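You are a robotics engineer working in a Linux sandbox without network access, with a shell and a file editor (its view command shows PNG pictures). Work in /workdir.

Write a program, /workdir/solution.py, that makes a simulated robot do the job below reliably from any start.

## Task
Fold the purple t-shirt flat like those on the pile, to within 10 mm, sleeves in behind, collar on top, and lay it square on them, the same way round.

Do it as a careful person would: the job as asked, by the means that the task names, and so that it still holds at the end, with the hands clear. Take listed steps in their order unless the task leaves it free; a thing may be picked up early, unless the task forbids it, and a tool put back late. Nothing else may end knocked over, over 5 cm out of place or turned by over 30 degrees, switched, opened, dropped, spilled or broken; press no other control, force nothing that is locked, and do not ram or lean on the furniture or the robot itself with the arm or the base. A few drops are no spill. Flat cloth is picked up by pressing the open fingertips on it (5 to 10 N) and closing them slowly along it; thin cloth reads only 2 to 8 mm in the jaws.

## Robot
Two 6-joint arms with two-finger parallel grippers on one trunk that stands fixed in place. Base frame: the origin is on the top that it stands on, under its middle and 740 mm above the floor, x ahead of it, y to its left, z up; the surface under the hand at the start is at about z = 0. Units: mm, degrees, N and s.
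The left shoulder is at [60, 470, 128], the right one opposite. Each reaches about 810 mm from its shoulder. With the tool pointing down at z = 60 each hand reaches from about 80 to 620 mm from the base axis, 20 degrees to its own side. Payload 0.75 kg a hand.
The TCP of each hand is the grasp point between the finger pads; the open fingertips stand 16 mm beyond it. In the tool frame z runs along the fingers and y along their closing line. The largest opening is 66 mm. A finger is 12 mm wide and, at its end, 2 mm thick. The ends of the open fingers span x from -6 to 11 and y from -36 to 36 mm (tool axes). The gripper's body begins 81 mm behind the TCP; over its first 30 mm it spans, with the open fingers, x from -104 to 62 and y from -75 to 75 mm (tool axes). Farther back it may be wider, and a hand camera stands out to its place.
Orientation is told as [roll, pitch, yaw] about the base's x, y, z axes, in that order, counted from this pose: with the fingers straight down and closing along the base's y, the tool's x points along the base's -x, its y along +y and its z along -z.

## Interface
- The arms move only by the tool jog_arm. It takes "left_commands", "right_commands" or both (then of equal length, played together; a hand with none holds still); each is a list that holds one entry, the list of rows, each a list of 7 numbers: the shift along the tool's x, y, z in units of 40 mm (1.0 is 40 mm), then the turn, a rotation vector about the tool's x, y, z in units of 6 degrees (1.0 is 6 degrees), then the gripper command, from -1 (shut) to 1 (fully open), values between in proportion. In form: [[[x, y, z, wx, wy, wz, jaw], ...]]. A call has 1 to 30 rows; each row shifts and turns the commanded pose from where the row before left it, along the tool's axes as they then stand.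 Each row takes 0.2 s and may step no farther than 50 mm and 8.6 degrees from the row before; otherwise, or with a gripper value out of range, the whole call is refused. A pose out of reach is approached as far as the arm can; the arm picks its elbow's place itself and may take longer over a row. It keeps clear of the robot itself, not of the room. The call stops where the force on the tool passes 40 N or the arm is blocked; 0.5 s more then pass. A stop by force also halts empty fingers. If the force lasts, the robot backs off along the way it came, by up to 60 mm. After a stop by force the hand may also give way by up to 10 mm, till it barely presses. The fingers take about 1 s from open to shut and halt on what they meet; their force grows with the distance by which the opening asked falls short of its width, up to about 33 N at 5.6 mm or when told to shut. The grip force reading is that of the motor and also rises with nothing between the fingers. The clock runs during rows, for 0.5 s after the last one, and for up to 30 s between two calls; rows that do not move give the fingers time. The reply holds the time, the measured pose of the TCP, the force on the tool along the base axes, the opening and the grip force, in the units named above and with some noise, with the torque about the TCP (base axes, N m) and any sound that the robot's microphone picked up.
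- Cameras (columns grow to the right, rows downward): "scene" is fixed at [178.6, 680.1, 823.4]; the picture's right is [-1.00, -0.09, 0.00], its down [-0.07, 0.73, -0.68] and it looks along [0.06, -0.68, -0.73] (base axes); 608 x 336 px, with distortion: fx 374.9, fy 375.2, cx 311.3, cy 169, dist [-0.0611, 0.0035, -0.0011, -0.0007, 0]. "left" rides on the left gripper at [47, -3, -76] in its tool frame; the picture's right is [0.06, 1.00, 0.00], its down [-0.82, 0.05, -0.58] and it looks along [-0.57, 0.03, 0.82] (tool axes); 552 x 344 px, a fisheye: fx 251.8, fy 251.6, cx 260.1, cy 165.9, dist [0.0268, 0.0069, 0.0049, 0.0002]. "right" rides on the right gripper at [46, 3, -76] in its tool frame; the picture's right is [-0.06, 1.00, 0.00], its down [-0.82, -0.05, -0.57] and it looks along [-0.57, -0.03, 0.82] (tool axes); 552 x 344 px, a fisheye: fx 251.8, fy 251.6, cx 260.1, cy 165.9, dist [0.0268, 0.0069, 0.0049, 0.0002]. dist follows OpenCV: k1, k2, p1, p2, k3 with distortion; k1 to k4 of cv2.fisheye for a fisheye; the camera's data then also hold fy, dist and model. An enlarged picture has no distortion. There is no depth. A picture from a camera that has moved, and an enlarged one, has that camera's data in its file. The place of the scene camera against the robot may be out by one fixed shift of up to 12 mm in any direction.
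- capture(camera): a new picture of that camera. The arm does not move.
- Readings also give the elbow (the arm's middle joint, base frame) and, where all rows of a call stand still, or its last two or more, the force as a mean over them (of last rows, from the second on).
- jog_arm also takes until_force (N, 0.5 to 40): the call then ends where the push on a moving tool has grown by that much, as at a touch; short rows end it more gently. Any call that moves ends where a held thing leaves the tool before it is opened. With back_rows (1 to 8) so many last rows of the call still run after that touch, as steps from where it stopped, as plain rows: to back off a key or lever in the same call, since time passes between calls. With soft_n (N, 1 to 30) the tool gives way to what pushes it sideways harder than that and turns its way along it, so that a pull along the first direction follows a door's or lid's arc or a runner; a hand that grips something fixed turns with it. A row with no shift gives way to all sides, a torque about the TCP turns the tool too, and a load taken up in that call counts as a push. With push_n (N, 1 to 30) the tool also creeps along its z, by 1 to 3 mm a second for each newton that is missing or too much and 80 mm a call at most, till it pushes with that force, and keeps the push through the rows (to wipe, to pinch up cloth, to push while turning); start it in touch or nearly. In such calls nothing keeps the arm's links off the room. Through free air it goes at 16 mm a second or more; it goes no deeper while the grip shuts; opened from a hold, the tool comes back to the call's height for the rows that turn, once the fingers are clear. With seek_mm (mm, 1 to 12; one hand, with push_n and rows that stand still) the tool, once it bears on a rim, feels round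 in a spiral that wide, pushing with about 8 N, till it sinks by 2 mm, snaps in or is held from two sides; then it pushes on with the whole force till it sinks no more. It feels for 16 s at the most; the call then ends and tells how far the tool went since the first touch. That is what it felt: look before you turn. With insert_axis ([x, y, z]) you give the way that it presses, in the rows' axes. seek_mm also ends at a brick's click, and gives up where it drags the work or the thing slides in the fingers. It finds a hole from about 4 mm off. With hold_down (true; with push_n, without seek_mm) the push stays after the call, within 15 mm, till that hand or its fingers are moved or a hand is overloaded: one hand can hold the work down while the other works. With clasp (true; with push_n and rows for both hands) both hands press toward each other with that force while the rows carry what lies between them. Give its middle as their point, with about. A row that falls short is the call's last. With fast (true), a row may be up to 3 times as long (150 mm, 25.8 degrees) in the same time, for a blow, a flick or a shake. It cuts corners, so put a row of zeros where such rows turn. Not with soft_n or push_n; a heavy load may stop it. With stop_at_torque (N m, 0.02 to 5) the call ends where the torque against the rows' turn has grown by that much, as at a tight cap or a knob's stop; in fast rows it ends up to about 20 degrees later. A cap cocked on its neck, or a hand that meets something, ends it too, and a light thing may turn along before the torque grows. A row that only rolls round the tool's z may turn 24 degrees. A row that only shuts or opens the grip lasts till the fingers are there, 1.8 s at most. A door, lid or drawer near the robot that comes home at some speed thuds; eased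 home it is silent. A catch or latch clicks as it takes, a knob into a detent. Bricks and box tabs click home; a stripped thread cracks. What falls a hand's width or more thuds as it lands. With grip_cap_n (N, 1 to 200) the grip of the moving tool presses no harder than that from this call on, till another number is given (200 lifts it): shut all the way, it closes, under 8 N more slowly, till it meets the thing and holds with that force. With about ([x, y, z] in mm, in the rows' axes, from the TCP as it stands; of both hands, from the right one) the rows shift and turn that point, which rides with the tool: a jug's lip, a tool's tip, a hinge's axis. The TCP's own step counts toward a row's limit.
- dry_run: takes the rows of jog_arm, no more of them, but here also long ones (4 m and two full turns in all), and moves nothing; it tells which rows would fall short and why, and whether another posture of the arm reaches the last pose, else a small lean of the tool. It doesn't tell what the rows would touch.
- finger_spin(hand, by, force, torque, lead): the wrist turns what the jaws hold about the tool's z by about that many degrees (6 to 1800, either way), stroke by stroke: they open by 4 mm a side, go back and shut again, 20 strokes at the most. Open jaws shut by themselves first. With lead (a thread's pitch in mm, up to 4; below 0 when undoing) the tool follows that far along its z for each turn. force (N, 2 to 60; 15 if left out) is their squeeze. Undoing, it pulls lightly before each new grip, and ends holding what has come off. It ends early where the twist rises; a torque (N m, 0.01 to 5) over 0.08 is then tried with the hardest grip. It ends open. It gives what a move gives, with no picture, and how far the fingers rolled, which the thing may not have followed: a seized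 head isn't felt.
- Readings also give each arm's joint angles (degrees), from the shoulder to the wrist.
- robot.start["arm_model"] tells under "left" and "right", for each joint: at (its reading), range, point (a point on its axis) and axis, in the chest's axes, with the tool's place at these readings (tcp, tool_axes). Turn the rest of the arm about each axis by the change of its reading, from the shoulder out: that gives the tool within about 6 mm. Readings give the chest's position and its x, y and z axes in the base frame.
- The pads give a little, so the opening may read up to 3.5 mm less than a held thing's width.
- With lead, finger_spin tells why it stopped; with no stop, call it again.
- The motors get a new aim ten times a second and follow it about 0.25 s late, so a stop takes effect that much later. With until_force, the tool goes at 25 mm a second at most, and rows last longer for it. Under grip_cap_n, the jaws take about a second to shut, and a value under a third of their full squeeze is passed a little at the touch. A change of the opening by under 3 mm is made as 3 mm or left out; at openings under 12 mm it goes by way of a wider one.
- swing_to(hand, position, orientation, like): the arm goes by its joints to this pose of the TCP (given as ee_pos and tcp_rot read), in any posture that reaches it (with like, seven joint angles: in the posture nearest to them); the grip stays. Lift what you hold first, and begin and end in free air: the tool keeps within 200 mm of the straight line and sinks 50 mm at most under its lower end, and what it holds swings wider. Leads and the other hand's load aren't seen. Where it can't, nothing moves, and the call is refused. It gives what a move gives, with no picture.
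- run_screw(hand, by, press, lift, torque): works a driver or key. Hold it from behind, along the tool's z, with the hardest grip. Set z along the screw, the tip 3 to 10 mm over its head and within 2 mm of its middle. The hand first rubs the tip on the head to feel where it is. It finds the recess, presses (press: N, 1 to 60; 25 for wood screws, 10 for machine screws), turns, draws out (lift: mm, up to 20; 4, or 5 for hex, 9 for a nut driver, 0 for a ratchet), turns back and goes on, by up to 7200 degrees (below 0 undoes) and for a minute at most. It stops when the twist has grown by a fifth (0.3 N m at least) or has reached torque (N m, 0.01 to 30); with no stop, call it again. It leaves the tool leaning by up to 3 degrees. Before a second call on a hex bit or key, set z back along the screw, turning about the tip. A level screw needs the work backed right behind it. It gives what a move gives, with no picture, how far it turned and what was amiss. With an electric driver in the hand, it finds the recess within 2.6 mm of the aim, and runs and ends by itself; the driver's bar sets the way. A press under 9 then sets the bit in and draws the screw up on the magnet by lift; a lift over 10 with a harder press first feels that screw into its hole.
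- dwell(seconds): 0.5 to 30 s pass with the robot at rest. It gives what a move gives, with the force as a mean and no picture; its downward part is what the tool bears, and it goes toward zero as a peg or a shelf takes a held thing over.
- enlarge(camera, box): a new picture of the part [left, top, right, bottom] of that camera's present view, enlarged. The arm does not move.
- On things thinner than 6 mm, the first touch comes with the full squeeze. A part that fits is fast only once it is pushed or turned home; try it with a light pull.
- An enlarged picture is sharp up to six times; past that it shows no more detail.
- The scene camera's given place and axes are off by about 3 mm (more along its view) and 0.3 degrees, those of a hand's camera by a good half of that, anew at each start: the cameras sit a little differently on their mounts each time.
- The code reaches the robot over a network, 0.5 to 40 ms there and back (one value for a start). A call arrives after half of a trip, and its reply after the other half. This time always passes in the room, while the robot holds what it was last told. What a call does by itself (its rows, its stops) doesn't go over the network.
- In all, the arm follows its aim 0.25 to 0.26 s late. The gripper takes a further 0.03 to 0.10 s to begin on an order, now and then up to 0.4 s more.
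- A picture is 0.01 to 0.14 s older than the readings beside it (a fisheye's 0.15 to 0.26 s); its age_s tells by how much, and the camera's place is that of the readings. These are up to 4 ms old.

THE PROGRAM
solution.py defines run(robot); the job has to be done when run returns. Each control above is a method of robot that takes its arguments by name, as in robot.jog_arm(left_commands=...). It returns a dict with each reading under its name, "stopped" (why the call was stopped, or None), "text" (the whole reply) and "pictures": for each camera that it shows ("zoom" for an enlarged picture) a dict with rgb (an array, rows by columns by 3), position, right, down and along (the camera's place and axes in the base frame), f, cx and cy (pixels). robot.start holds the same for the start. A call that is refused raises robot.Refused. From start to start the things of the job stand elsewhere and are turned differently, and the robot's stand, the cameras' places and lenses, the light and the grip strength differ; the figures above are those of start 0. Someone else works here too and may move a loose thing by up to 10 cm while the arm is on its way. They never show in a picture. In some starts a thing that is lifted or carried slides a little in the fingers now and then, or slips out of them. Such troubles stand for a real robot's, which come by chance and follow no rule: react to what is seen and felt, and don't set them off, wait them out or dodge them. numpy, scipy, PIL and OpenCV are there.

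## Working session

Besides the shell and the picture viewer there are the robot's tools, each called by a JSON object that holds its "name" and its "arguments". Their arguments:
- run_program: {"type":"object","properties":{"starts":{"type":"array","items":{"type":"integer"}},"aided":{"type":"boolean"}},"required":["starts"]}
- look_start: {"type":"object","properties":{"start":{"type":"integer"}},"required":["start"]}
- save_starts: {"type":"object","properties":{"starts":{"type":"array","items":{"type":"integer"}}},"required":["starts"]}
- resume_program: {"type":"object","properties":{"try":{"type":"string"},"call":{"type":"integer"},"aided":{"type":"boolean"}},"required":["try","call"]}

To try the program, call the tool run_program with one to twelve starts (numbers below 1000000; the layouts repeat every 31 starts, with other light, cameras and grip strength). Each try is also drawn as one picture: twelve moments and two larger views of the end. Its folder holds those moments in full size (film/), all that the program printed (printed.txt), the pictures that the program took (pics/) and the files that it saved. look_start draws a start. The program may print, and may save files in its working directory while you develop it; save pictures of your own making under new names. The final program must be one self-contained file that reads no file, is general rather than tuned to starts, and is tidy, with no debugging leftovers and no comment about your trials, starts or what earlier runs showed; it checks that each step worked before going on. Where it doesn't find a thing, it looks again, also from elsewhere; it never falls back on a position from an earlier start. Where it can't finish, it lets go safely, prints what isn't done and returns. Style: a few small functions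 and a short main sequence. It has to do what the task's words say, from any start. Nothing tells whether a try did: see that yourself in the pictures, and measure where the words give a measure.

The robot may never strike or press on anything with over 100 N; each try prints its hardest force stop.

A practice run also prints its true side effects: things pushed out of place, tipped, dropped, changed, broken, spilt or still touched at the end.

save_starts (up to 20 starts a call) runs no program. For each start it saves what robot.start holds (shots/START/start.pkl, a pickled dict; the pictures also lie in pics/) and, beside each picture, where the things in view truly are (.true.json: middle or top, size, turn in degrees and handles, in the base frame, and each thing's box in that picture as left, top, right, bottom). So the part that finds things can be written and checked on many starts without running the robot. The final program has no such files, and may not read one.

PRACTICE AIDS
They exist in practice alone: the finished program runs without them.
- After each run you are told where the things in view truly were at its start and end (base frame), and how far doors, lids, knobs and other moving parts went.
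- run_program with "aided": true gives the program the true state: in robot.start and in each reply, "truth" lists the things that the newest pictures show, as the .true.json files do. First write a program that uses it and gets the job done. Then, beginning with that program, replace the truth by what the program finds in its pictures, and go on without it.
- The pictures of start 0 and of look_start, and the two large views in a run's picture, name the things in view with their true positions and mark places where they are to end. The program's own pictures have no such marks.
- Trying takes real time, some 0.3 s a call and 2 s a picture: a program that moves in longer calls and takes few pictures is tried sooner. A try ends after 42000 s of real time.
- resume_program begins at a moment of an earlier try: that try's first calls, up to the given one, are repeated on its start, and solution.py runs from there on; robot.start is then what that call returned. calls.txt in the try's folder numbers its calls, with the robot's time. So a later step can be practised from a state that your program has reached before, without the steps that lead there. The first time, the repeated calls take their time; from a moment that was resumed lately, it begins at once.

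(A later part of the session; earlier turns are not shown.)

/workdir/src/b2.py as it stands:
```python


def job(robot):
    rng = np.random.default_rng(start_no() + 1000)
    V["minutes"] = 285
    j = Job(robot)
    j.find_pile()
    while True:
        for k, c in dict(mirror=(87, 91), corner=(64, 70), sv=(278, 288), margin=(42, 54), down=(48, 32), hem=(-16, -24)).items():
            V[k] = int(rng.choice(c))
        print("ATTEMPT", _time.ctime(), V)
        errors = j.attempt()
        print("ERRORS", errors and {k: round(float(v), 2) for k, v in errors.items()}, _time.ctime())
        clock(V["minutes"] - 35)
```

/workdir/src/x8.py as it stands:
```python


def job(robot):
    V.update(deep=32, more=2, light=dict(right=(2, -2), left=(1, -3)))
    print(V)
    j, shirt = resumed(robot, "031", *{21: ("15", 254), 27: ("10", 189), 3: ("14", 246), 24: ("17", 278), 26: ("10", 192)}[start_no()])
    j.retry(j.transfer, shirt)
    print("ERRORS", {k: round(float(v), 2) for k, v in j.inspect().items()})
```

View /tmp/a.png

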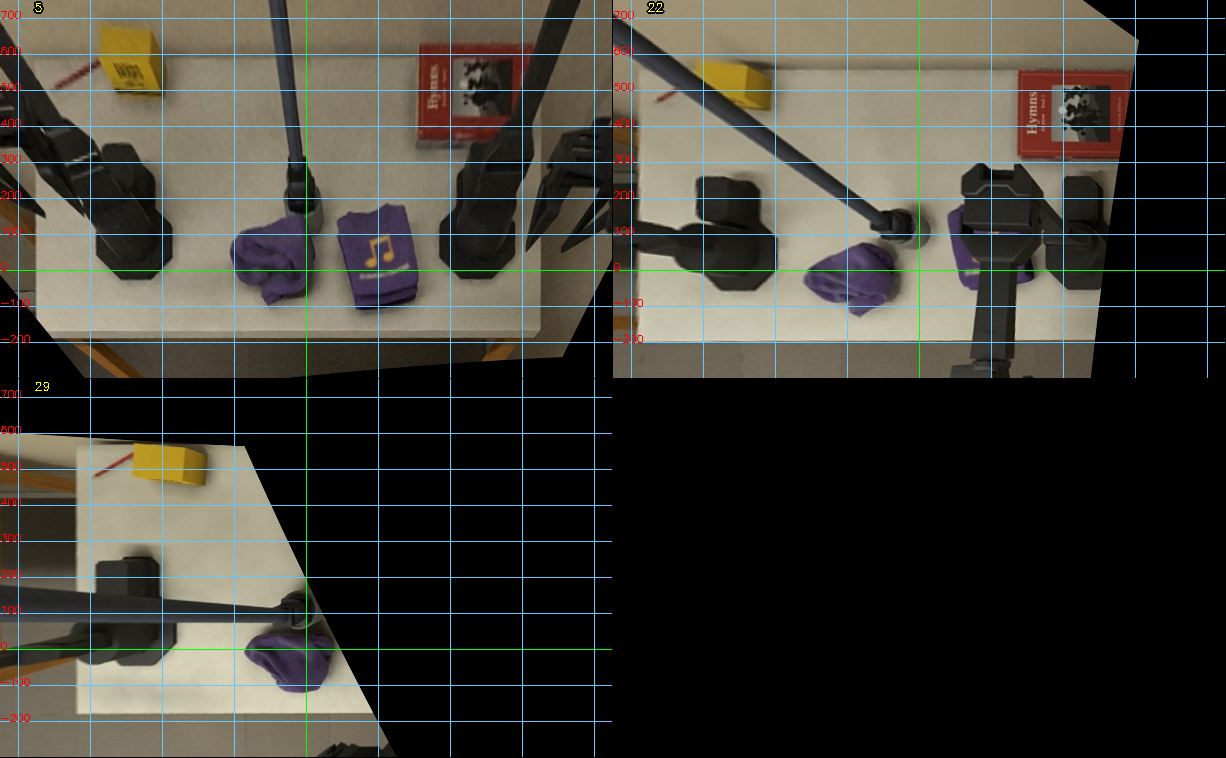

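```bash
cd /workdir/src; cat build.sh; wc -l core.py hands.py job12.py dbg.py b2.py x8.py; cat core.py
```

```text
#!/bin/bash
cd /workdir/src; cat core.py "$@" dbg.py > /workdir/solution.py
  537 core.py
  204 hands.py
  497 job12.py
   91 dbg.py
   14 b2.py
    8 x8.py
 1351 total
"""Unfolds a crumpled t-shirt, folds it like those on the pile and lays it on them."""
import time
from dataclasses import dataclass

import cv2
import numpy as np
from scipy import ndimage
from scipy.optimize import least_squares
from scipy.spatial import ConvexHull, cKDTree
from scipy.spatial.transform import Rotation

HANDS = ("left", "right")
SIDE = {"left": 1, "right": -1}
SHOULDER = {"left": np.array([60.0, 470, 128]), "right": np.array([60.0, -470, 128])}
JOINT_LOW = np.array([-165, -98, 22, -100, 14, -165])
JOINT_HIGH = np.array([165, 65, 170, 100, 120, 165])
HAND_RIM = np.array([[x, s * y, -97] for x, y in ((-104, 0), (-104, 45), (0, 75), (62, 45), (62, 0))
                     for s in (-1, 1)], float)
JOINT_FRICTION = np.array([0.25, 0.6, 0.55, 0.35, 0.22, 0.35])
FAR_LIMIT = 590
OPEN = 66
CELL = 2.0
FOLDED = np.array([189.0, 229])


class Trouble(Exception):
    """A step did not work."""


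class Lost(Exception):
    """The job cannot go on."""


class Missed(Trouble):
    """A pinch caught nothing."""


# ---------------------------------------------------------------- geometry

def rot(axes, *angles):
    """Turns about moving axes in degrees, as matrices; the angles may be arrays."""
    result = np.eye(3)
    for axis, angle in zip(axes, angles):
        cross = np.cross(np.eye(3), np.eye(3)["XYZ".index(axis)])
        angle = np.radians(angle)[..., None, None]
        result = result @ (np.eye(3) + np.sin(angle) * cross + (1 - np.cos(angle)) * (cross @ cross))
    return result


def norm(v):
    return np.linalg.norm(v, axis=-1)


def bearing(v):
    return np.degrees(np.arctan2(v[..., 1], v[..., 0]))


def toward(angle):
    return np.stack([np.cos(np.radians(angle)), np.sin(np.radians(angle))], -1)


def wrap(angle, period=360):
    return (angle + period / 2) % period - period / 2


def at_height(xy, z):
    return np.concatenate([xy, np.broadcast_to(z, np.shape(xy)[:-1])[..., None]], -1)


def grid(*axes):
    return np.stack(np.meshgrid(*axes, indexing="ij"), -1).reshape(-1, len(axes)).astype(float)


@dataclass
class Frame:
    """A garment's place on the table: u runs across it to the right, v along it toward the collar."""
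    origin: np.ndarray
    angle: float

    def world(self, uv):
        return self.origin + np.asarray(uv) @ toward(np.array([self.angle - 90, self.angle]))

    def local(self, xy):
        return (xy - self.origin) @ toward(np.array([self.angle - 90, self.angle])).T


def forward(hand, joints):
    """Fingertip position and tool axes at these joint angles."""
    q = np.moveaxis(joints, -1, 0)
    upper, fore = rot("ZY", q[0], q[1]), rot("ZY", q[0], q[1] + q[2] - 90)
    axes = fore @ rot("XYX", *q[3:]) @ rot("Y", 90)
    return SHOULDER[hand] + upper @ [60, 0, 300] + 300 * fore[..., 0] + 216 * axes[..., 2], axes


def inverse(hand, tip, axes):
    """Joint angles for a fingertip pose; a stretched arm where it is out of reach."""
    wrist = tip - 216 * axes[..., 2] - SHOULDER[hand]
    span = norm(wrist)
    rise = np.degrees(np.arcsin(wrist[..., 2] / span))
    upper, fore = (np.degrees(np.arccos(np.clip((a * a + span ** 2 - b * b) / (2 * a * span), -1, 1)))
                   for a, b in ((305.94, 300), (300, 305.94)))
    rest = np.swapaxes(rot("ZY", bearing(wrist), fore - rise), -1, -2) @ axes @ rot("Y", -90)
    arm = np.stack([bearing(wrist), 78.69 - rise - upper, 11.31 + upper + fore], -1)
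    return np.concatenate([arm, Rotation.from_matrix(rest).as_euler("XYX", degrees=True)], -1)


def swing(tilt):
    """Turns that tilt downward fingers along these level vectors, in degrees."""
    return Rotation.from_rotvec(at_height(tilt[..., ::-1] * [1, -1], 0), degrees=True).as_matrix()


def hand_axes(heading, tilt):
    """Tool axes with the jaws closing across `heading`, the fingers tilted along the vectors `tilt`."""
    return swing(tilt) @ rot("Z", heading) @ np.diag([-1.0, 1, -1])


# ---------------------------------------------------------------- arms

class Arms:
    """Moves both arms along joint paths, allowing for the offsets of their joint readings."""

    def __init__(self, robot):
        self.robot, self.reply = robot, robot.start
        self.offset = {hand: np.zeros(6) for hand in HANDS}
        self.command = {hand: self.read(hand) for hand in HANDS}
        self.opening = {hand: OPEN for hand in HANDS}
        self.queue, self.holding = [], set()
        self.pile, self.pile_top = None, 0.0

    def read(self, hand):
        axes = rot("ZYX", *self.reply[hand + "_tcp_rot"][::-1]) @ np.diag([-1.0, 1, -1])
        return inverse(hand, self.reply[hand + "_ee_pos"] + 16 * axes[:, 2], axes)

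    def tip(self, hand):
        return forward(hand, self.read(hand) + self.offset[hand])[0]

    def aim(self, hand):
        """Joint angles at the end of all that is planned."""
        return (self.queue[-1][0] if self.queue else self.command)[hand] + self.offset[hand]

    def holds(self, hand):
        return self.reply[hand + "_finger_gap"] > 0.8

    def over_pile(self, points, margin):
        return (abs(self.pile.local(points[..., :2])) < FOLDED / 2 + margin).all(-1)

    def strain(self, hand, tip, axes, partner=None, room=0):
        """Joint angles for candidate poses, and how far each breaks a joint limit or a clearance."""
        joints = inverse(hand, tip, axes)
        wrist = tip - 216 * axes[:, :, 2]
        cost = abs(joints - np.clip(joints, JOINT_LOW, JOINT_HIGH)).sum(1)
        cost += np.maximum(0, norm(wrist - SHOULDER[hand]) - 603)
        rim = np.asarray(tip)[..., None, :] + HAND_RIM @ np.swapaxes(axes, 1, 2)
        floor = 15 + (self.pile_top * self.over_pile(rim, 15) if self.pile else 0)
        gaps = [rim[..., 2] - floor, FAR_LIMIT - rim[..., 0]]
        elbow, foot = SHOULDER[hand] + rot("ZY", joints[:, 0], joints[:, 1]) @ [60, 0, 300], SHOULDER[hand] - [0, 0, 105]
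        forearm, fingers = np.linspace(wrist, elbow, 4, axis=1), (wrist + 208 * axes[:, :, 2])[:, None]
        for part, to_foot, to_mast in ((rim, 143, 52), (fingers, 160, 85), (forearm, 180, 106)):
            gaps.append(norm(part - foot) - to_foot)
            gaps.append(np.hypot(part[..., 0] + 0.42 * np.maximum(0, part[..., 2] - 100), part[..., 1]) - to_mast - room)
        if partner is not None:
            middle = np.reshape(tip, (-1, 3)).mean(0)
            for part, size in ((rim, 20), (wrist[:, None], 65)):
                gaps.append((part - (middle + partner) / 2) @ (middle - partner) / norm(middle - partner) - size)
        return joints, cost + sum(np.maximum(0, -gap.min(1)) for gap in gaps)

    def leading(self, hand, trail):
        """The joint path to ask for, so that the soft joints follow `trail` in spite of friction and weight."""
        path = np.array([self.read(hand) + self.offset[hand], *trail])
        friction = JOINT_FRICTION * np.tanh(np.diff(path, axis=0) / 1.5)
        path[:, 1] -= (norm((forward(hand, path)[0] - SHOULDER[hand])[:, :2]) - 205) / 380
        return np.stack([path[:-1] + friction, path[1:] + friction], 1).reshape(-1, 6)

    def plan(self, paths=None, opening=None, step=48.0, rows=1):
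        """Queues rows along joint paths {hand: [joints, ...]}, while the jaws go evenly to `opening`."""
        joints, jaws = self.queue[-1] if self.queue else (self.command, self.opening)
        count = max(map(len, paths.values())) if paths else 1
        fine, cost = {}, np.full(count * 12, 1e-6)
        for hand in HANDS:
            path = [np.clip(q, JOINT_LOW, JOINT_HIGH) - self.offset[hand] for q in (paths or {}).get(hand, [])]
            path = np.array([joints[hand], *path])
            fine[hand] = ndimage.map_coordinates(
                path, grid(np.linspace(0, len(path) - 1, len(cost) + 1), range(6)).T, order=1,
                mode="nearest").reshape(-1, 6)
            tips, axes = forward(hand, fine[hand])
            turns = Rotation.from_matrix(np.swapaxes(axes[:-1], 1, 2) @ axes[1:]).magnitude()
            cost = np.max([cost, norm(np.diff(tips - 16 * axes[..., 2], axis=0)) / step, np.degrees(turns) / 8.2], 0)
        total = np.concatenate([[0], np.cumsum(cost)])
        rows = max(rows, int(np.ceil(total[-1])))
        for part in np.arange(1, rows + 1) / rows:
            self.queue.append((
                {h: np.array([np.interp(part * total[-1], total, q) for q in fine[h].T]) for h in HANDS},
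                {h: jaws[h] + part * ((opening or {}).get(h, jaws[h]) - jaws[h]) for h in HANDS}))

    def rows(self, hand, states):
        tips, axes = forward(hand, np.array([self.command[hand]] + [joints[hand] for joints, _ in states]))
        shift = np.einsum("nij,ni->nj", axes[:-1], np.diff(tips - 16 * axes[..., 2], axis=0))
        turn = Rotation.from_matrix(np.swapaxes(axes[:-1], 1, 2) @ axes[1:]).as_rotvec(degrees=True)
        jaws = np.clip([2 * opening[hand] / OPEN - 1 for _, opening in states], -1, 1)
        return np.column_stack([shift / 40, turn / 6, jaws]).tolist()

    def play(self):
        """Runs the queued rows; raises Trouble where the robot ends them early."""
        queue, self.queue = self.queue, []
        for first in range(0, len(queue), 30):
            states = queue[first:first + 30]
            moving = [h for h in HANDS if any(norm(q[h] - self.command[h]) > 1e-6 or jaws[h] != self.opening[h]
                                              for q, jaws in states)] or HANDS
            self.reply = self.robot.jog_arm(**{hand + "_commands": [self.rows(hand, states)] for hand in moving})
            self.command, self.opening = states[-1]
            if self.reply["stopped"] or "out of reach" in self.reply["text"]:
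                self.command = {h: self.read(h) if h in moving else self.command[h] for h in HANDS}
                raise Trouble(self.reply["stopped"] or "a pose was out of reach")

    def others_away(self, paths):
        """These paths, and for each other empty hand one to its resting place."""
        return {h: [np.array([10 * SIDE[h], -25, 100, 0, 100, 0])] for h in HANDS if h not in self.holding} | paths


# ---------------------------------------------------------------- cameras

@dataclass
class Picture:
    hand: str
    joints: np.ndarray
    rgb: np.ndarray


class Eyes:
    """The two hand cameras: choosing views, calibrating the joint offsets, mapping the table."""

    def __init__(self, arms):
        self.arms, self.lens, self.mount = arms, {}, {}
        self.random = np.random.default_rng(0)
        for hand in HANDS:
            self.lens[hand] = lens = arms.robot.start["pictures"][hand]
            tip, axes = forward(hand, arms.read(hand))
            self.mount[hand] = (axes.T @ (lens["position"] - tip),
                                axes.T @ np.column_stack([lens["right"], lens["down"], lens["along"]]))

    def camera(self, hand, joints):
        tip, axes = forward(hand, joints)
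        return tip + axes @ self.mount[hand][0], axes @ self.mount[hand][1]

    def project(self, hand, joints, points, margin=0):
        """Pixels of points, and how well each is seen from above (0 where the fingers hide it)."""
        lens, (place, axes) = self.lens[hand], self.camera(hand, joints)
        sight = points - place[..., None, :]
        local = sight @ axes
        off_axis = norm(local[..., :2]) + 1e-9
        angle = np.arctan2(off_axis, local[..., 2])
        radius = angle * np.polyval([*lens["dist"][::-1], 1], angle ** 2)
        shift = local[..., :2] * (radius / off_axis)[..., None] * [lens["f"], lens["fy"]]
        pixels = shift + [lens["cx"], lens["cy"]]
        across, down = abs(shift[..., 0]), shift[..., 1]
        clear = ((down < 0.28 * np.clip(across - 90, 0, 130) - 66 - margin)
                 | (across < 0.24 * np.maximum(0, down + 35) + 68 - margin))
        clear &= (norm(shift) < 255 - margin) & (abs(pixels[..., 1] - 171.5) < 169 - margin)
        return pixels, clear * (-sight[..., 2] / norm(sight)).clip(0) ** 2 / norm(sight)

    def views(self, hand, target, heights, count=3000, slant=0.45):
        """Random safe joint angles at which the hand's camera looks toward `target`."""
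        draw = lambda low, high: self.random.uniform(low, high, count)
        place, turn = self.mount[hand]
        spread = slant * heights[1] + max(0, norm(target[:2] - SHOULDER[hand][:2]) - 500)
        camera = target + at_height(toward(draw(0, 360)) * draw(0, spread)[:, None], draw(*heights))
        sight = target - camera
        axes = rot("ZYZ", bearing(sight), np.degrees(np.arccos(sight[:, 2] / norm(sight))), draw(-180, 180))
        axes = axes @ rot("XY", draw(-32, 30), draw(-25, 25)) @ turn.T
        tips = camera - axes @ place
        joints, cost = self.arms.strain(hand, tips, axes, room=55)
        return joints[(cost == 0) & (tips[:, 2] > self.arms.pile_top + 110) & (joints[:, 2] > 38) & (joints[:, 2] < 135)]

    def take(self, hand, views):
        """Pictures from these views, with the other arm out of the way."""
        pictures = []
        for joints in sorted(views, key=lambda q: q[5] * np.sign(views[0][5] - self.arms.aim(hand)[5])):
            self.arms.plan(self.arms.others_away({hand: [joints]}), {hand: OPEN})
            self.arms.plan(rows=2)
            try:
                self.arms.play()
            except (Trouble, self.arms.robot.Refused) as trouble:
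                print("A view was left out:", trouble)
                continue
            rgb = self.arms.robot.capture(camera=hand)["pictures"][hand]["rgb"]
            pictures.append(Picture(hand, self.arms.read(hand), rgb))
        return pictures

    def cover(self, hand, points, heights, most=4):
        """Pictures that together show `points` from as nearly above as the arm allows."""
        views = self.views(hand, points.mean(0), heights)
        quality = self.project(hand, views, points, margin=6)[1]
        quality = np.sqrt(quality / quality.max())
        quality[quality < 0.5 * quality.max(0)] = 0
        chosen, have = [], np.zeros(len(points))
        while len(chosen) < most and (not chosen or (have[quality.max(0) > 0] == 0).any()):
            travel = abs(views - (chosen[-1] if chosen else self.arms.aim(hand))).max(1)
            best = np.argmax(np.maximum(quality - have, 0).sum(1) * (1 - travel / 1500))
            chosen.append(views[best])
            have = np.maximum(have, quality[best])
        return self.take(hand, chosen)

    def view_from(self, hand, points, place):
        """The joint angles that show the most of `points` with the camera nearest to `place`."""
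        views = self.views(hand, points.mean(0), (260, 430), 6000, 0.9)
        hidden = (self.project(hand, views, points, margin=6)[1] == 0).mean(1)
        return views[np.argmin(norm((self.camera(hand, views)[0] - place) * [1, 1, 0.4]) + 1000 * hidden)]

    def chart(self, pictures, low, high, height):
        """The pictures laid on the level plane at `height`, without what the pile hides there."""
        shape = ((np.asarray(high) - low) / CELL).astype(int)
        points = at_height(low + CELL * grid(range(shape[0]), range(shape[1])), height)
        rgb, best = np.zeros((*shape, 3), np.uint8), np.zeros(shape)
        for picture in pictures:
            joints = picture.joints + self.arms.offset[picture.hand]
            pixels, quality = self.project(picture.hand, joints, points)
            if self.arms.pile and height < self.arms.pile_top / 2:
                camera = self.camera(picture.hand, joints)[0]
                for part in np.linspace(0, self.arms.pile_top / camera[2], 4):
                    quality[self.arms.over_pile(points + part * (camera - points), 9)] = 0
            better = quality.reshape(shape) > best
            laid = cv2.remap(picture.rgb, pixels.reshape(*shape, 2).astype(np.float32), None, cv2.INTER_LINEAR)
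            rgb[better], best[better] = laid[better], quality.reshape(shape)[better]
        return Chart(np.asarray(low), rgb, best > 0)

    def sight_print(self, hand, mark):
        """Joint angles and pixels of the print's marks, from a variety of wrist postures."""
        views = self.views(hand, mark, (260, 540), 12000)
        ring = mark + at_height(85 * toward(np.arange(0, 360, 45)), 0)
        pixels, quality = self.project(hand, views, ring, margin=12)
        good = quality.min(1) > 0.45 * quality.min(1).max()
        views, traits = views[good], np.column_stack([views[good], pixels[good].mean(1) / 3])
        chosen = [0]
        while len(chosen) < 10:
            chosen.append(np.argmax(cKDTree(traits[chosen]).query(traits)[0]))
        return self.sightings(self.take(hand, views[chosen]), mark)

    def sightings(self, pictures, mark):
        found = [(picture, self.chart([picture], mark[:2] - 200, mark[:2] + 200, mark[2]).marks()) for picture in pictures]
        return [(p.joints, self.project(p.hand, p.joints + self.arms.offset[p.hand], at_height(marks, mark[2]))[0])
                for p, marks in found if marks is not None]

    def find_print(self, pictures, mark):
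        """The three marks of the print near `mark`, in space, from one hand's pictures; or None."""
        hand, sightings = pictures[0].hand, self.sightings(pictures, mark)
        if len(sightings) < 2:
            return None
        joints, pixels = map(np.array, zip(*sightings))
        misfit = lambda x: (self.project(hand, joints + self.arms.offset[hand], x.reshape(3, 3))[0] - pixels).ravel()
        return least_squares(misfit, np.tile(mark, 3), loss="soft_l1").x.reshape(3, 3)

    def section(self, pictures, middle, height):
        """The points round `middle` on the level plane at `height` that all pictures show as cloth."""
        charts = [self.chart([picture], middle - 220, middle + 220, height) for picture in pictures]
        inside = np.all([chart.cloth | ~chart.seen for chart in charts], 0) & (sum(chart.seen for chart in charts) > 1)
        inside = ndimage.binary_opening(inside)
        return charts[0].xy[inside & largest(ndimage.binary_dilation(inside, iterations=12))]

    def calibrate(self, mark):
        """Fits joint offsets and camera mounts to views of the print near `mark`; gives its three marks."""
        sightings = {hand: [] for hand in HANDS}
        for hand in HANDS * 3:
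            if len(sightings[hand]) < 7:
                sightings[hand] += self.sight_print(hand, mark)
        if min(map(len, sightings.values())) < 5:
            raise Trouble("the print on the pile was not seen often enough")
        spread = np.tile([1.2, 0.5, 0.5, 4, 4, 4, 0.2, 0.2, 0.2, 1, 1, 1], 2)
        mounts = dict(self.mount)

        def misfit(x):
            errors = []
            for hand, values in zip(HANDS, (x[9:] * spread).reshape(2, 12)):
                self.arms.offset[hand] = values[:6]
                self.mount[hand] = mounts[hand][0] + values[9:], mounts[hand][1] @ rot("XYZ", *values[6:9])
                joints, pixels = map(np.array, zip(*sightings[hand]))
                errors += [self.project(hand, joints + values[:6], x[:9].reshape(3, 3))[0] - pixels]
            return np.append(np.concatenate(errors) / 0.6, x[9:])

        rough = least_squares(misfit, np.append(np.tile(mark, 3), np.zeros(24)))
        fit = least_squares(misfit, rough.x, loss="soft_l1")
        if np.percentile(abs(misfit(fit.x)[:-24]), 85) > 3.5:
            self.arms.offset, self.mount = {hand: np.zeros(6) for hand in HANDS}, mounts
            raise Trouble("the views of the pile do not agree")
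        print("CAL", list(map(len, sightings.values())), np.percentile(abs(fit.fun[:-24]), 85).round(2), fit.x[:9], self.arms.offset)  # DBG
        return fit.x[:9].reshape(3, 3)


@dataclass
class Chart:
    """A top view of the table; rows run along x, columns along y."""
    corner: np.ndarray
    rgb: np.ndarray
    seen: np.ndarray

    def __post_init__(self):
        red, green, blue = np.moveaxis(cv2.GaussianBlur(self.rgb.astype(np.float32), (0, 0), 0.7), -1, 0)
        total = red + green + blue + 20
        self.green = green
        self.purple = self.seen & (blue - green > 0.04 * total) & (red - green > 0.02 * total)
        self.cloth = ndimage.binary_fill_holes(self.purple)
        self.yellow = self.seen & self.cloth & (green - blue > 0.07 * total)
        self.xy = self.corner + CELL * np.stack(np.indices(self.seen.shape), -1)

    def at(self, layer, points):
        cells = np.moveaxis(points - self.corner, -1, 0) / CELL
        return ndimage.map_coordinates(layer.astype(np.float32), cells, order=0)

    def note(self):
        """Middle of the largest yellow print on purple cloth, or None."""
        spot = self.yellow & largest(ndimage.binary_dilation(self.yellow, iterations=4))
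        return self.xy[spot].mean(0) if spot.sum() > 80 else None

    def marks(self):
        """The note's middle and a point in the left and the right half of the lettering, or None."""
        note = self.note()
        if note is None:
            return None
        top = ndimage.binary_fill_holes(ndimage.binary_closing(self.purple, iterations=6))
        top = ndimage.binary_erosion(top, iterations=2) & (norm(self.xy - note) < 125)
        ink = top * np.maximum(0, self.green / np.median(self.green[top]) - 1.4)
        yellow = ndimage.binary_propagation(self.yellow & (ink > 0), mask=ink > 0.1)
        white = largest(ndimage.binary_dilation((ink > 0.3) & ~yellow, iterations=5)) & ~yellow & (ink > 0)
        if min(yellow.sum(), white.sum()) < 80 or not self.seen[ndimage.binary_dilation(yellow | white)].all():
            return None
        note, middle = (np.average(self.xy[part], 0, ink[part]) for part in (yellow, white))
        variance, axes = np.linalg.eigh(np.cov(self.xy[white].T, aweights=ink[white]))
        half = axes[:, 1] * np.sqrt(variance[1]) * np.sign(np.linalg.det([axes[:, 1], note - middle]))
        return np.array([note, middle - half, middle + half]) if variance[0] < 64 and 28 < norm(half) < 48 else None


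def largest(mask):
    labels, _ = ndimage.label(mask)
    return labels == 1 + np.argmax(np.bincount(labels.ravel(), minlength=2)[1:])


# ---------------------------------------------------------------- the shirt

HALF_PATTERN = np.array([[157, 0], [157, 255], [195, 240], [247, 322], [157, 380], [62, 418], [53, 435], [22, 425]], float)
PATTERN = np.concatenate([HALF_PATTERN, HALF_PATTERN[::-1] * [-1, 1]])


def trace(polygon, spacing):
    """Evenly spaced points round a counter-clockwise polygon, and the bearings of its outward normals."""
    closed = np.vstack([polygon, polygon[:1]])
    along = np.concatenate([[0], np.cumsum(norm(np.diff(closed, axis=0)))])
    points = np.column_stack([np.interp(np.arange(0, along[-1], spacing), along, c) for c in closed.T])
    return points, bearing(np.roll(points, -1, 0) - np.roll(points, 1, 0)) - 90


OUTLINE, OUTLINE_NORMALS = trace(PATTERN, 6)
NECK = OUTLINE[:, 1] > 412
SHOULDERS = (OUTLINE[:, 1] > 385) & ~NECK
HEM = OUTLINE[:, 1] < 1
SIDES = (OUTLINE[:, 1] < 220) & ~HEM
SLEEVES = abs(OUTLINE[:, 0]) > 175


def shape_terms(uv):
    """The terms by which the pattern may shift, shear and bend at these places."""
    u, v = np.moveaxis((np.asarray(uv) - [0, 220]) / 200, -1, 0)
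    return np.stack([np.ones_like(u), u, v, u * v, v * v], -1)


class Shirt:
    """The shirt as one chart shows it: its edge, and the place where its pattern fits that best."""

    def __init__(self, chart, before=None):
        self.chart, self.mask, self.drawn_from = chart, largest(ndimage.binary_opening(chart.cloth)), None
        self.area = self.mask.sum() * CELL ** 2
        if self.area < 8000:
            raise Trouble("the shirt is not in view")
        self.points = chart.xy[self.mask]
        contour = cv2.findContours(self.mask.astype(np.uint8), cv2.RETR_EXTERNAL, cv2.CHAIN_APPROX_NONE)[0][0]
        edge = ndimage.gaussian_filter1d(chart.corner + CELL * contour[:, 0, ::-1], 1.2, axis=0, mode="wrap")
        self.edge, self.normals = trace(edge, 4)
        self.tree = cKDTree(self.edge)
        if before:
            self.frame, self.warp = before.frame, before.warp
            self.fits = self.match(self.frame, self.warp, 14)[0]
        else:
            self.frame, self.warp, self.fits = max(map(self.refine, self.guesses()), key=lambda fit: fit[2] @ (1 + NECK))

    def guesses(self):
        peaks = []
        for angle in range(0, 360, 3):
            own, seen = np.nonzero(abs(wrap(OUTLINE_NORMALS[:, None] + angle - 90 - self.normals)) < 20)
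            origins = self.edge[seen] - Frame(np.zeros(2), angle).world(OUTLINE)[own]
            votes, *bins = np.histogram2d(*origins.T, [np.arange(-900, 1300, 8)] * 2, weights=1.0 + NECK[own])
            votes = cv2.GaussianBlur(votes, (3, 3), 0.8)
            cell = np.unravel_index(votes.argmax(), votes.shape)
            peaks.append((votes.max(), Frame(bins[0][list(cell)] + 4.0, angle)))
        return [frame for _, frame in sorted(peaks, key=lambda peak: -peak[0])[:12]]

    def match(self, frame, warp, reach):
        """Which points of the pattern lie within reach of the edge, the edge's normals there and how far off it is."""
        points = frame.world(OUTLINE) + shape_terms(OUTLINE) @ warp
        distance, near = self.tree.query(points)
        fits = (distance < reach) & (abs(wrap(OUTLINE_NORMALS + frame.angle - 90 - self.normals[near])) < 35)
        normals = toward(self.normals[near][fits])
        return fits, normals, ((self.edge[near] - points)[fits] * normals).sum(1)

    def refine(self, frame):
        """Draws the pattern onto the edge, letting it give a little; tells which of its points get there."""
        warp, stiffness = np.zeros((5, 2)), np.diag(np.repeat([0.02, 0.4, 0.4, 1.2, 1.2], 2))
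        for reach in (14, 18, 18, 18, 16, 14, 12, 10, 8, 8):
            fits, normals, errors = self.match(frame, warp, reach)
            slope = (shape_terms(OUTLINE[fits])[:, :, None] * normals[:, None]).reshape(-1, 10)
            errors += slope @ warp.ravel()
            warp = np.linalg.solve(slope.T @ slope + stiffness, slope.T @ errors).reshape(5, 2)
        return frame, warp, fits

    def place(self, uv):
        """Where these places of the pattern lie on the table."""
        return self.frame.world(uv) + shape_terms(uv) @ self.warp

    def course(self, start, end):
        return bearing(self.place(end) - self.place(start))

    def covered(self, us, vs):
        """Those of these places of the pattern on which cloth lies."""
        places = grid(us, vs)
        places = places[self.chart.at(self.mask, self.place(places)) > 0]
        if len(places) == 0:
            raise Trouble("the shirt is not where it lay")
        return places

    def reach(self, side, vs):
        """How far the cloth reaches out to that side at these places along the pattern."""
        return np.array([side * self.covered(side * np.arange(270), [v])[-1, 0] for v in vs])

    def fit(self, part, side=0):
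        """The share of that part of the pattern (on that side) which lies on the edge."""
        return self.fits[part & (OUTLINE[:, 0] * side >= 0)].mean()

    def face_up(self):
        chest = norm(self.chart.xy[self.chart.yellow & self.mask] - self.place([0, 318])) < 55
        return chest.sum() > 100
```

```bash
cd /workdir/src; cat hands.py
```

```text
# ---------------------------------------------------------------- handling cloth

@dataclass
class Move:
    """One hand pinches at `grip`, closing along the bearing `line`, and follows `path`.

    The rows of the path are x, y, z, the turn about the upright and the wanted tilt along x and y. With `anchored`,
    one finger stays at `grip` and the other comes to it from along `line`; with a `slant` it comes in under the first.
    """
    grip: np.ndarray
    line: float
    path: np.ndarray
    opening: float = 42
    anchored: bool = True
    slack: float = 0.3
    level: float = 0
    slant: float = 0

    def middle(self, line):
        """The place between the open fingertips, if they stand along that bearing."""
        half, (out, up) = self.anchored * self.opening / 2, toward(self.slant)
        return at_height(self.grip + half * out * toward(line), half * up)


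def contact(axes):
    """How far along the tool's x the part of a fingertip lies that meets a level surface."""
    return np.clip(2.5 - 40 * axes[..., 2, 0], -5, 10)


def spaced(path):
    """The path without its first point, cut into short steps; columns that are left out are zero."""
    path = np.array([np.pad(row, (0, 7 - len(row))) for row in path], float)
    counts = np.ceil(norm(np.diff(path[:, :4], axis=0) * [1, 1, 1, 4]) / 70 + 1e-6).astype(int)
    return np.concatenate([np.linspace(a, b, n + 1)[1:] for a, b, n in zip(path, path[1:], counts)])


class Hands:
    """Pinches cloth, carries it and lets it go."""
    PINCHES = grid(range(-60, 61, 6), range(-42, 49, 3), (-8, 0, 8))
    CARRIES = grid((-60, -25, 0, 25, 60), range(-104, 105, 8), range(-104, 105, 8))

    def __init__(self, arms):
        self.arms, self.heading, self.contact = arms, {}, {}

    def pinch_pose(self, hand, move, heading, partner):
        """The best heading near `heading` and its tool axes for this pinch, and what they cost."""
        turn, tilt, cant = self.PINCHES.T
        axes = hand_axes(heading + turn, tilt[:, None] * toward(heading + turn) + cant[:, None] * toward(heading + turn + 90))
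        axes = swing(-move.slant * toward(move.line + turn)) @ axes
        cost = abs(turn) / move.slack + 0.7 * abs(tilt - move.path[0, 4:6] @ toward(heading)) + 3 * abs(cant)
        middle = move.middle(move.line)
        cost += 1000 * (move.level < self.arms.pile_top / 2 and self.arms.over_pile(middle, move.opening / 2 + 10))
        for point in (at_height(move.grip, move.level - 7), middle + [0, 0, move.level + 35]):
            tips = point - contact(axes)[:, None] * axes[:, :, 0]
            joints, strain = self.arms.strain(hand, tips, axes, None if partner is None else point + partner)
            cost += 20 * strain + np.maximum(0, 45 - joints[:, 2]) + 0.03 * abs(joints[:, 5])
        best = cost.argmin()
        return heading + turn[best], axes[best], cost[best]

    def trail(self, hand, joints, heading, path, partners=None, held=0):
        """Joint angles along a path, tilted as nearly as wanted as the arm allows, and their cost."""
        turn, tilt = self.CARRIES[:, 0], self.CARRIES[:, 1:]
        trail, total = [joints], 0
        for index, point in enumerate(path):
            axes = hand_axes(heading + point[3] + turn, tilt)
            tips = point[:3] - held * axes[:, :, 0]
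            options, strain = self.arms.strain(hand, tips, axes, None if partners is None else partners[index, :3])
            cost = norm(tilt - point[4:6]) + 2 * abs(turn) + 20 * strain
            cost += np.maximum(0, 45 - options[:, 2])
            travel = norm(options - trail[-1])
            jump = 5 * np.maximum(0, travel - 65)
            best = np.argmin(cost + jump + 0.004 * travel ** 2)
            total += cost[best] / len(path) + 20 * strain[best] + jump[best] + 0.0004 * travel[best] ** 2
            trail.append(options[best])
        return trail[1:], total

    def prepare(self, moves):
        """For each hand the pinch (middle, tool axes), the path's joint angles and its first heading; and the cost of all."""
        plans, total = {}, 0
        for hand, move in moves.items():
            other = next((moves[h] for h in moves if h != hand), None)
            options = []
            for side in (-90, 90):
                heading, axes, cost = self.pinch_pose(hand, move, move.line + side, other and at_height(other.grip - move.grip, 0))
                trail, more = self.trail(hand, inverse(hand, at_height(move.grip, move.level), axes), move.line + side,
                                         move.path, other and other.path, contact(axes))
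                options.append((cost + more, move.middle(heading - side), axes, trail, move.line + side))
            cost, *plans[hand] = min(options, key=lambda option: option[0])
            total += cost
        return plans, total

    def touch(self, moves):
        """Sets the open fingertips on the cloth for these moves {hand: Move}.

        Gives their plans, and a function from a hand and a place to joint angles that press there.
        """
        plans, cost = self.prepare(moves)
        print("touch", round(cost), {h: (m.grip.round(), round(m.line), np.round(m.path[-1]), plans[h][2][-1].round()) for h, m in moves.items()})  # DBG
        if cost > 900:
            raise Trouble("the cloth is out of reach")
        arms = self.arms
        corner = {h: contact(plans[h][1]) * plans[h][1][:, 0] for h in moves}
        pose = lambda hand, point, z: inverse(hand, point + [0, 0, z] - corner[hand], plans[hand][1])
        hover = {h: pose(h, plans[h][0], moves[h].level + 35) for h in moves}
        centre = np.mean([move.grip for move in moves.values()], 0)
        apart = {h: 60 * (moves[h].grip - centre) / (1 + norm(moves[h].grip - centre)) for h in moves}
        arms.plan(arms.others_away({h: [self.shifted(h, hover[h], [*apart[h], 110])] for h in moves}),
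                  {h: moves[h].opening for h in moves})
        arms.plan({h: [self.shifted(h, hover[h], [0, 0, 50])] for h in moves})
        arms.plan({h: [hover[h]] for h in moves}, step=30)
        arms.play()
        lag = {h: arms.command[h] - arms.read(h) for h in moves}
        arms.plan({h: [pose(h, plans[h][0], moves[h].level + 3) + lag[h]] for h in moves}, step=12)
        try:
            arms.play()
        except Trouble as trouble:
            print("The cloth is thick here:", trouble)
        print("lag", {h: (arms.tip(h) + corner[h] - plans[h][0] - [0, 0, moves[h].level + 3]).round(1) for h in moves})  # DBG
        reached = {h: (arms.tip(h) + corner[h] - plans[h][0])[2] for h in moves}
        depth = {h: max(moves[h].level, reached[h] - 6) - norm(moves[h].grip - SHOULDER[h][:2]) / 70 for h in moves}
        self.lift = {h: (0, 0) for h in moves}
        for h in moves:
            if moves[h].slant and V["light"].get(h):
                self.lift[h] = max(reached[h], moves[h].level + 3) + np.array(V["light"][h]) - depth[h]
        return plans, lambda hand, point: pose(hand, point, depth[hand]) + lag[hand]

    def pinch(self, moves):
        """Takes hold for these moves {hand: Move}; gives their joint paths."""
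        arms = self.arms
        plans, pressing = self.touch(moves)
        arms.plan({h: [pressing(h, plans[h][0] + [0, 0, self.lift[h][0]])] for h in moves})
        anchored = any(move.anchored for move in moves.values())
        arms.plan({h: [pressing(h, at_height(moves[h].grip, self.lift[h][1]))] for h in moves}, dict.fromkeys(moves, 0), rows=6 if anchored else 1)
        arms.plan(rows=1)
        try:
            arms.play()
        except Trouble as trouble:
            print("The cloth is thick here:", trouble)
            arms.plan(opening=dict.fromkeys(moves, 0))
            arms.play()
        snap("pinch", *moves)  # DBG
        print("   out", {h: Frame(moves[h].grip, moves[h].line).local((arms.tip(h) + contact(plans[h][1]) * plans[h][1][:, 0])[:2]).round() for h in moves})  # DBG
        arms.holding |= set(moves)
        self.heading |= {h: plans[h][3] for h in moves}
        self.contact |= {h: contact(plans[h][1]) for h in moves}
        if not all(map(arms.holds, moves)):
            raise Missed("the pinch caught nothing")
        return {h: plans[h][2] for h in moves}

    def slide(self, hand, start, end):
        """Presses the open fingertips on the cloth at `start` and draws it along the table to `end`."""
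        move = Move(start, bearing(end - start) + 90, np.array([[*end, 40, 0, 0, 0]]), opening=60, anchored=False)
        pressing = self.touch({hand: move})[1]
        for point in (start, end):
            self.arms.plan({hand: [pressing(hand, at_height(point, 2))]}, step=15)
        self.arms.plan(rows=1)
        self.rise([hand])

    def carry(self, moves, step=48):
        self.run(self.pinch(moves), {h: moves[h].path for h in moves}, step)

    def follow(self, paths, step=48):
        """Carries what is held on along these paths {hand: rows}."""
        partner = lambda hand: next((paths[h] for h in paths if h != hand), None)
        self.run({h: self.trail(h, self.arms.aim(h), self.heading[h], paths[h], partner(h), self.contact[h])[0]
                  for h in paths}, paths, step)

    def run(self, trails, paths, step=48):
        self.heading |= {h: self.heading[h] + paths[h][-1][3] for h in paths}
        self.arms.plan({h: self.arms.leading(h, trails[h]) for h in trails}, step=step)
        self.arms.play()
        print('   off', {h: (self.arms.tip(h) - forward(h, trails[h][-1])[0]).round().tolist() for h in trails})  # DBG
        self.check()

    def check(self):
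        if not all(self.arms.holds(hand) for hand in self.arms.holding):
            raise Trouble("the cloth is not in the jaws")

    def shifted(self, hand, joints, shift):
        """Joint angles with the fingertips shifted, leaning otherwise only where the arm needs it."""
        tip, axes = forward(hand, joints)
        same, strain = self.arms.strain(hand, tip + shift, axes[None])
        if strain[0] == 0:
            return same[0]
        lean = np.degrees(np.arccos(min(1, -axes[2, 2]))) * toward(bearing(axes[:, 2]))
        heading = bearing((hand_axes(0, lean).T @ axes)[:, 1] * [-1, 1, 1]) - 90
        return self.trail(hand, joints, heading, [np.array([*tip + shift, 0, *lean])])[0][0]

    def release(self, direction, stroke=0):
        """Opens the jaws toward that bearing, strokes the cloth flat by that much and rises."""
        arms = self.arms
        hands, arms.holding = sorted(arms.holding), set()
        snap("held", *hands)  # DBG
        for shift, rows in ((13, 3), (1 + stroke, 1)):
            arms.plan({h: [self.shifted(h, arms.aim(h), at_height(shift * toward(direction), 0))] for h in hands},
                      dict.fromkeys(hands, 30), step=20, rows=rows)
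        self.rise(hands)

    def rise(self, hands):
        for height in (45, 80):
            self.arms.plan({h: [self.shifted(h, self.arms.aim(h), [0, 0, height])] for h in hands})
        self.arms.play()
```

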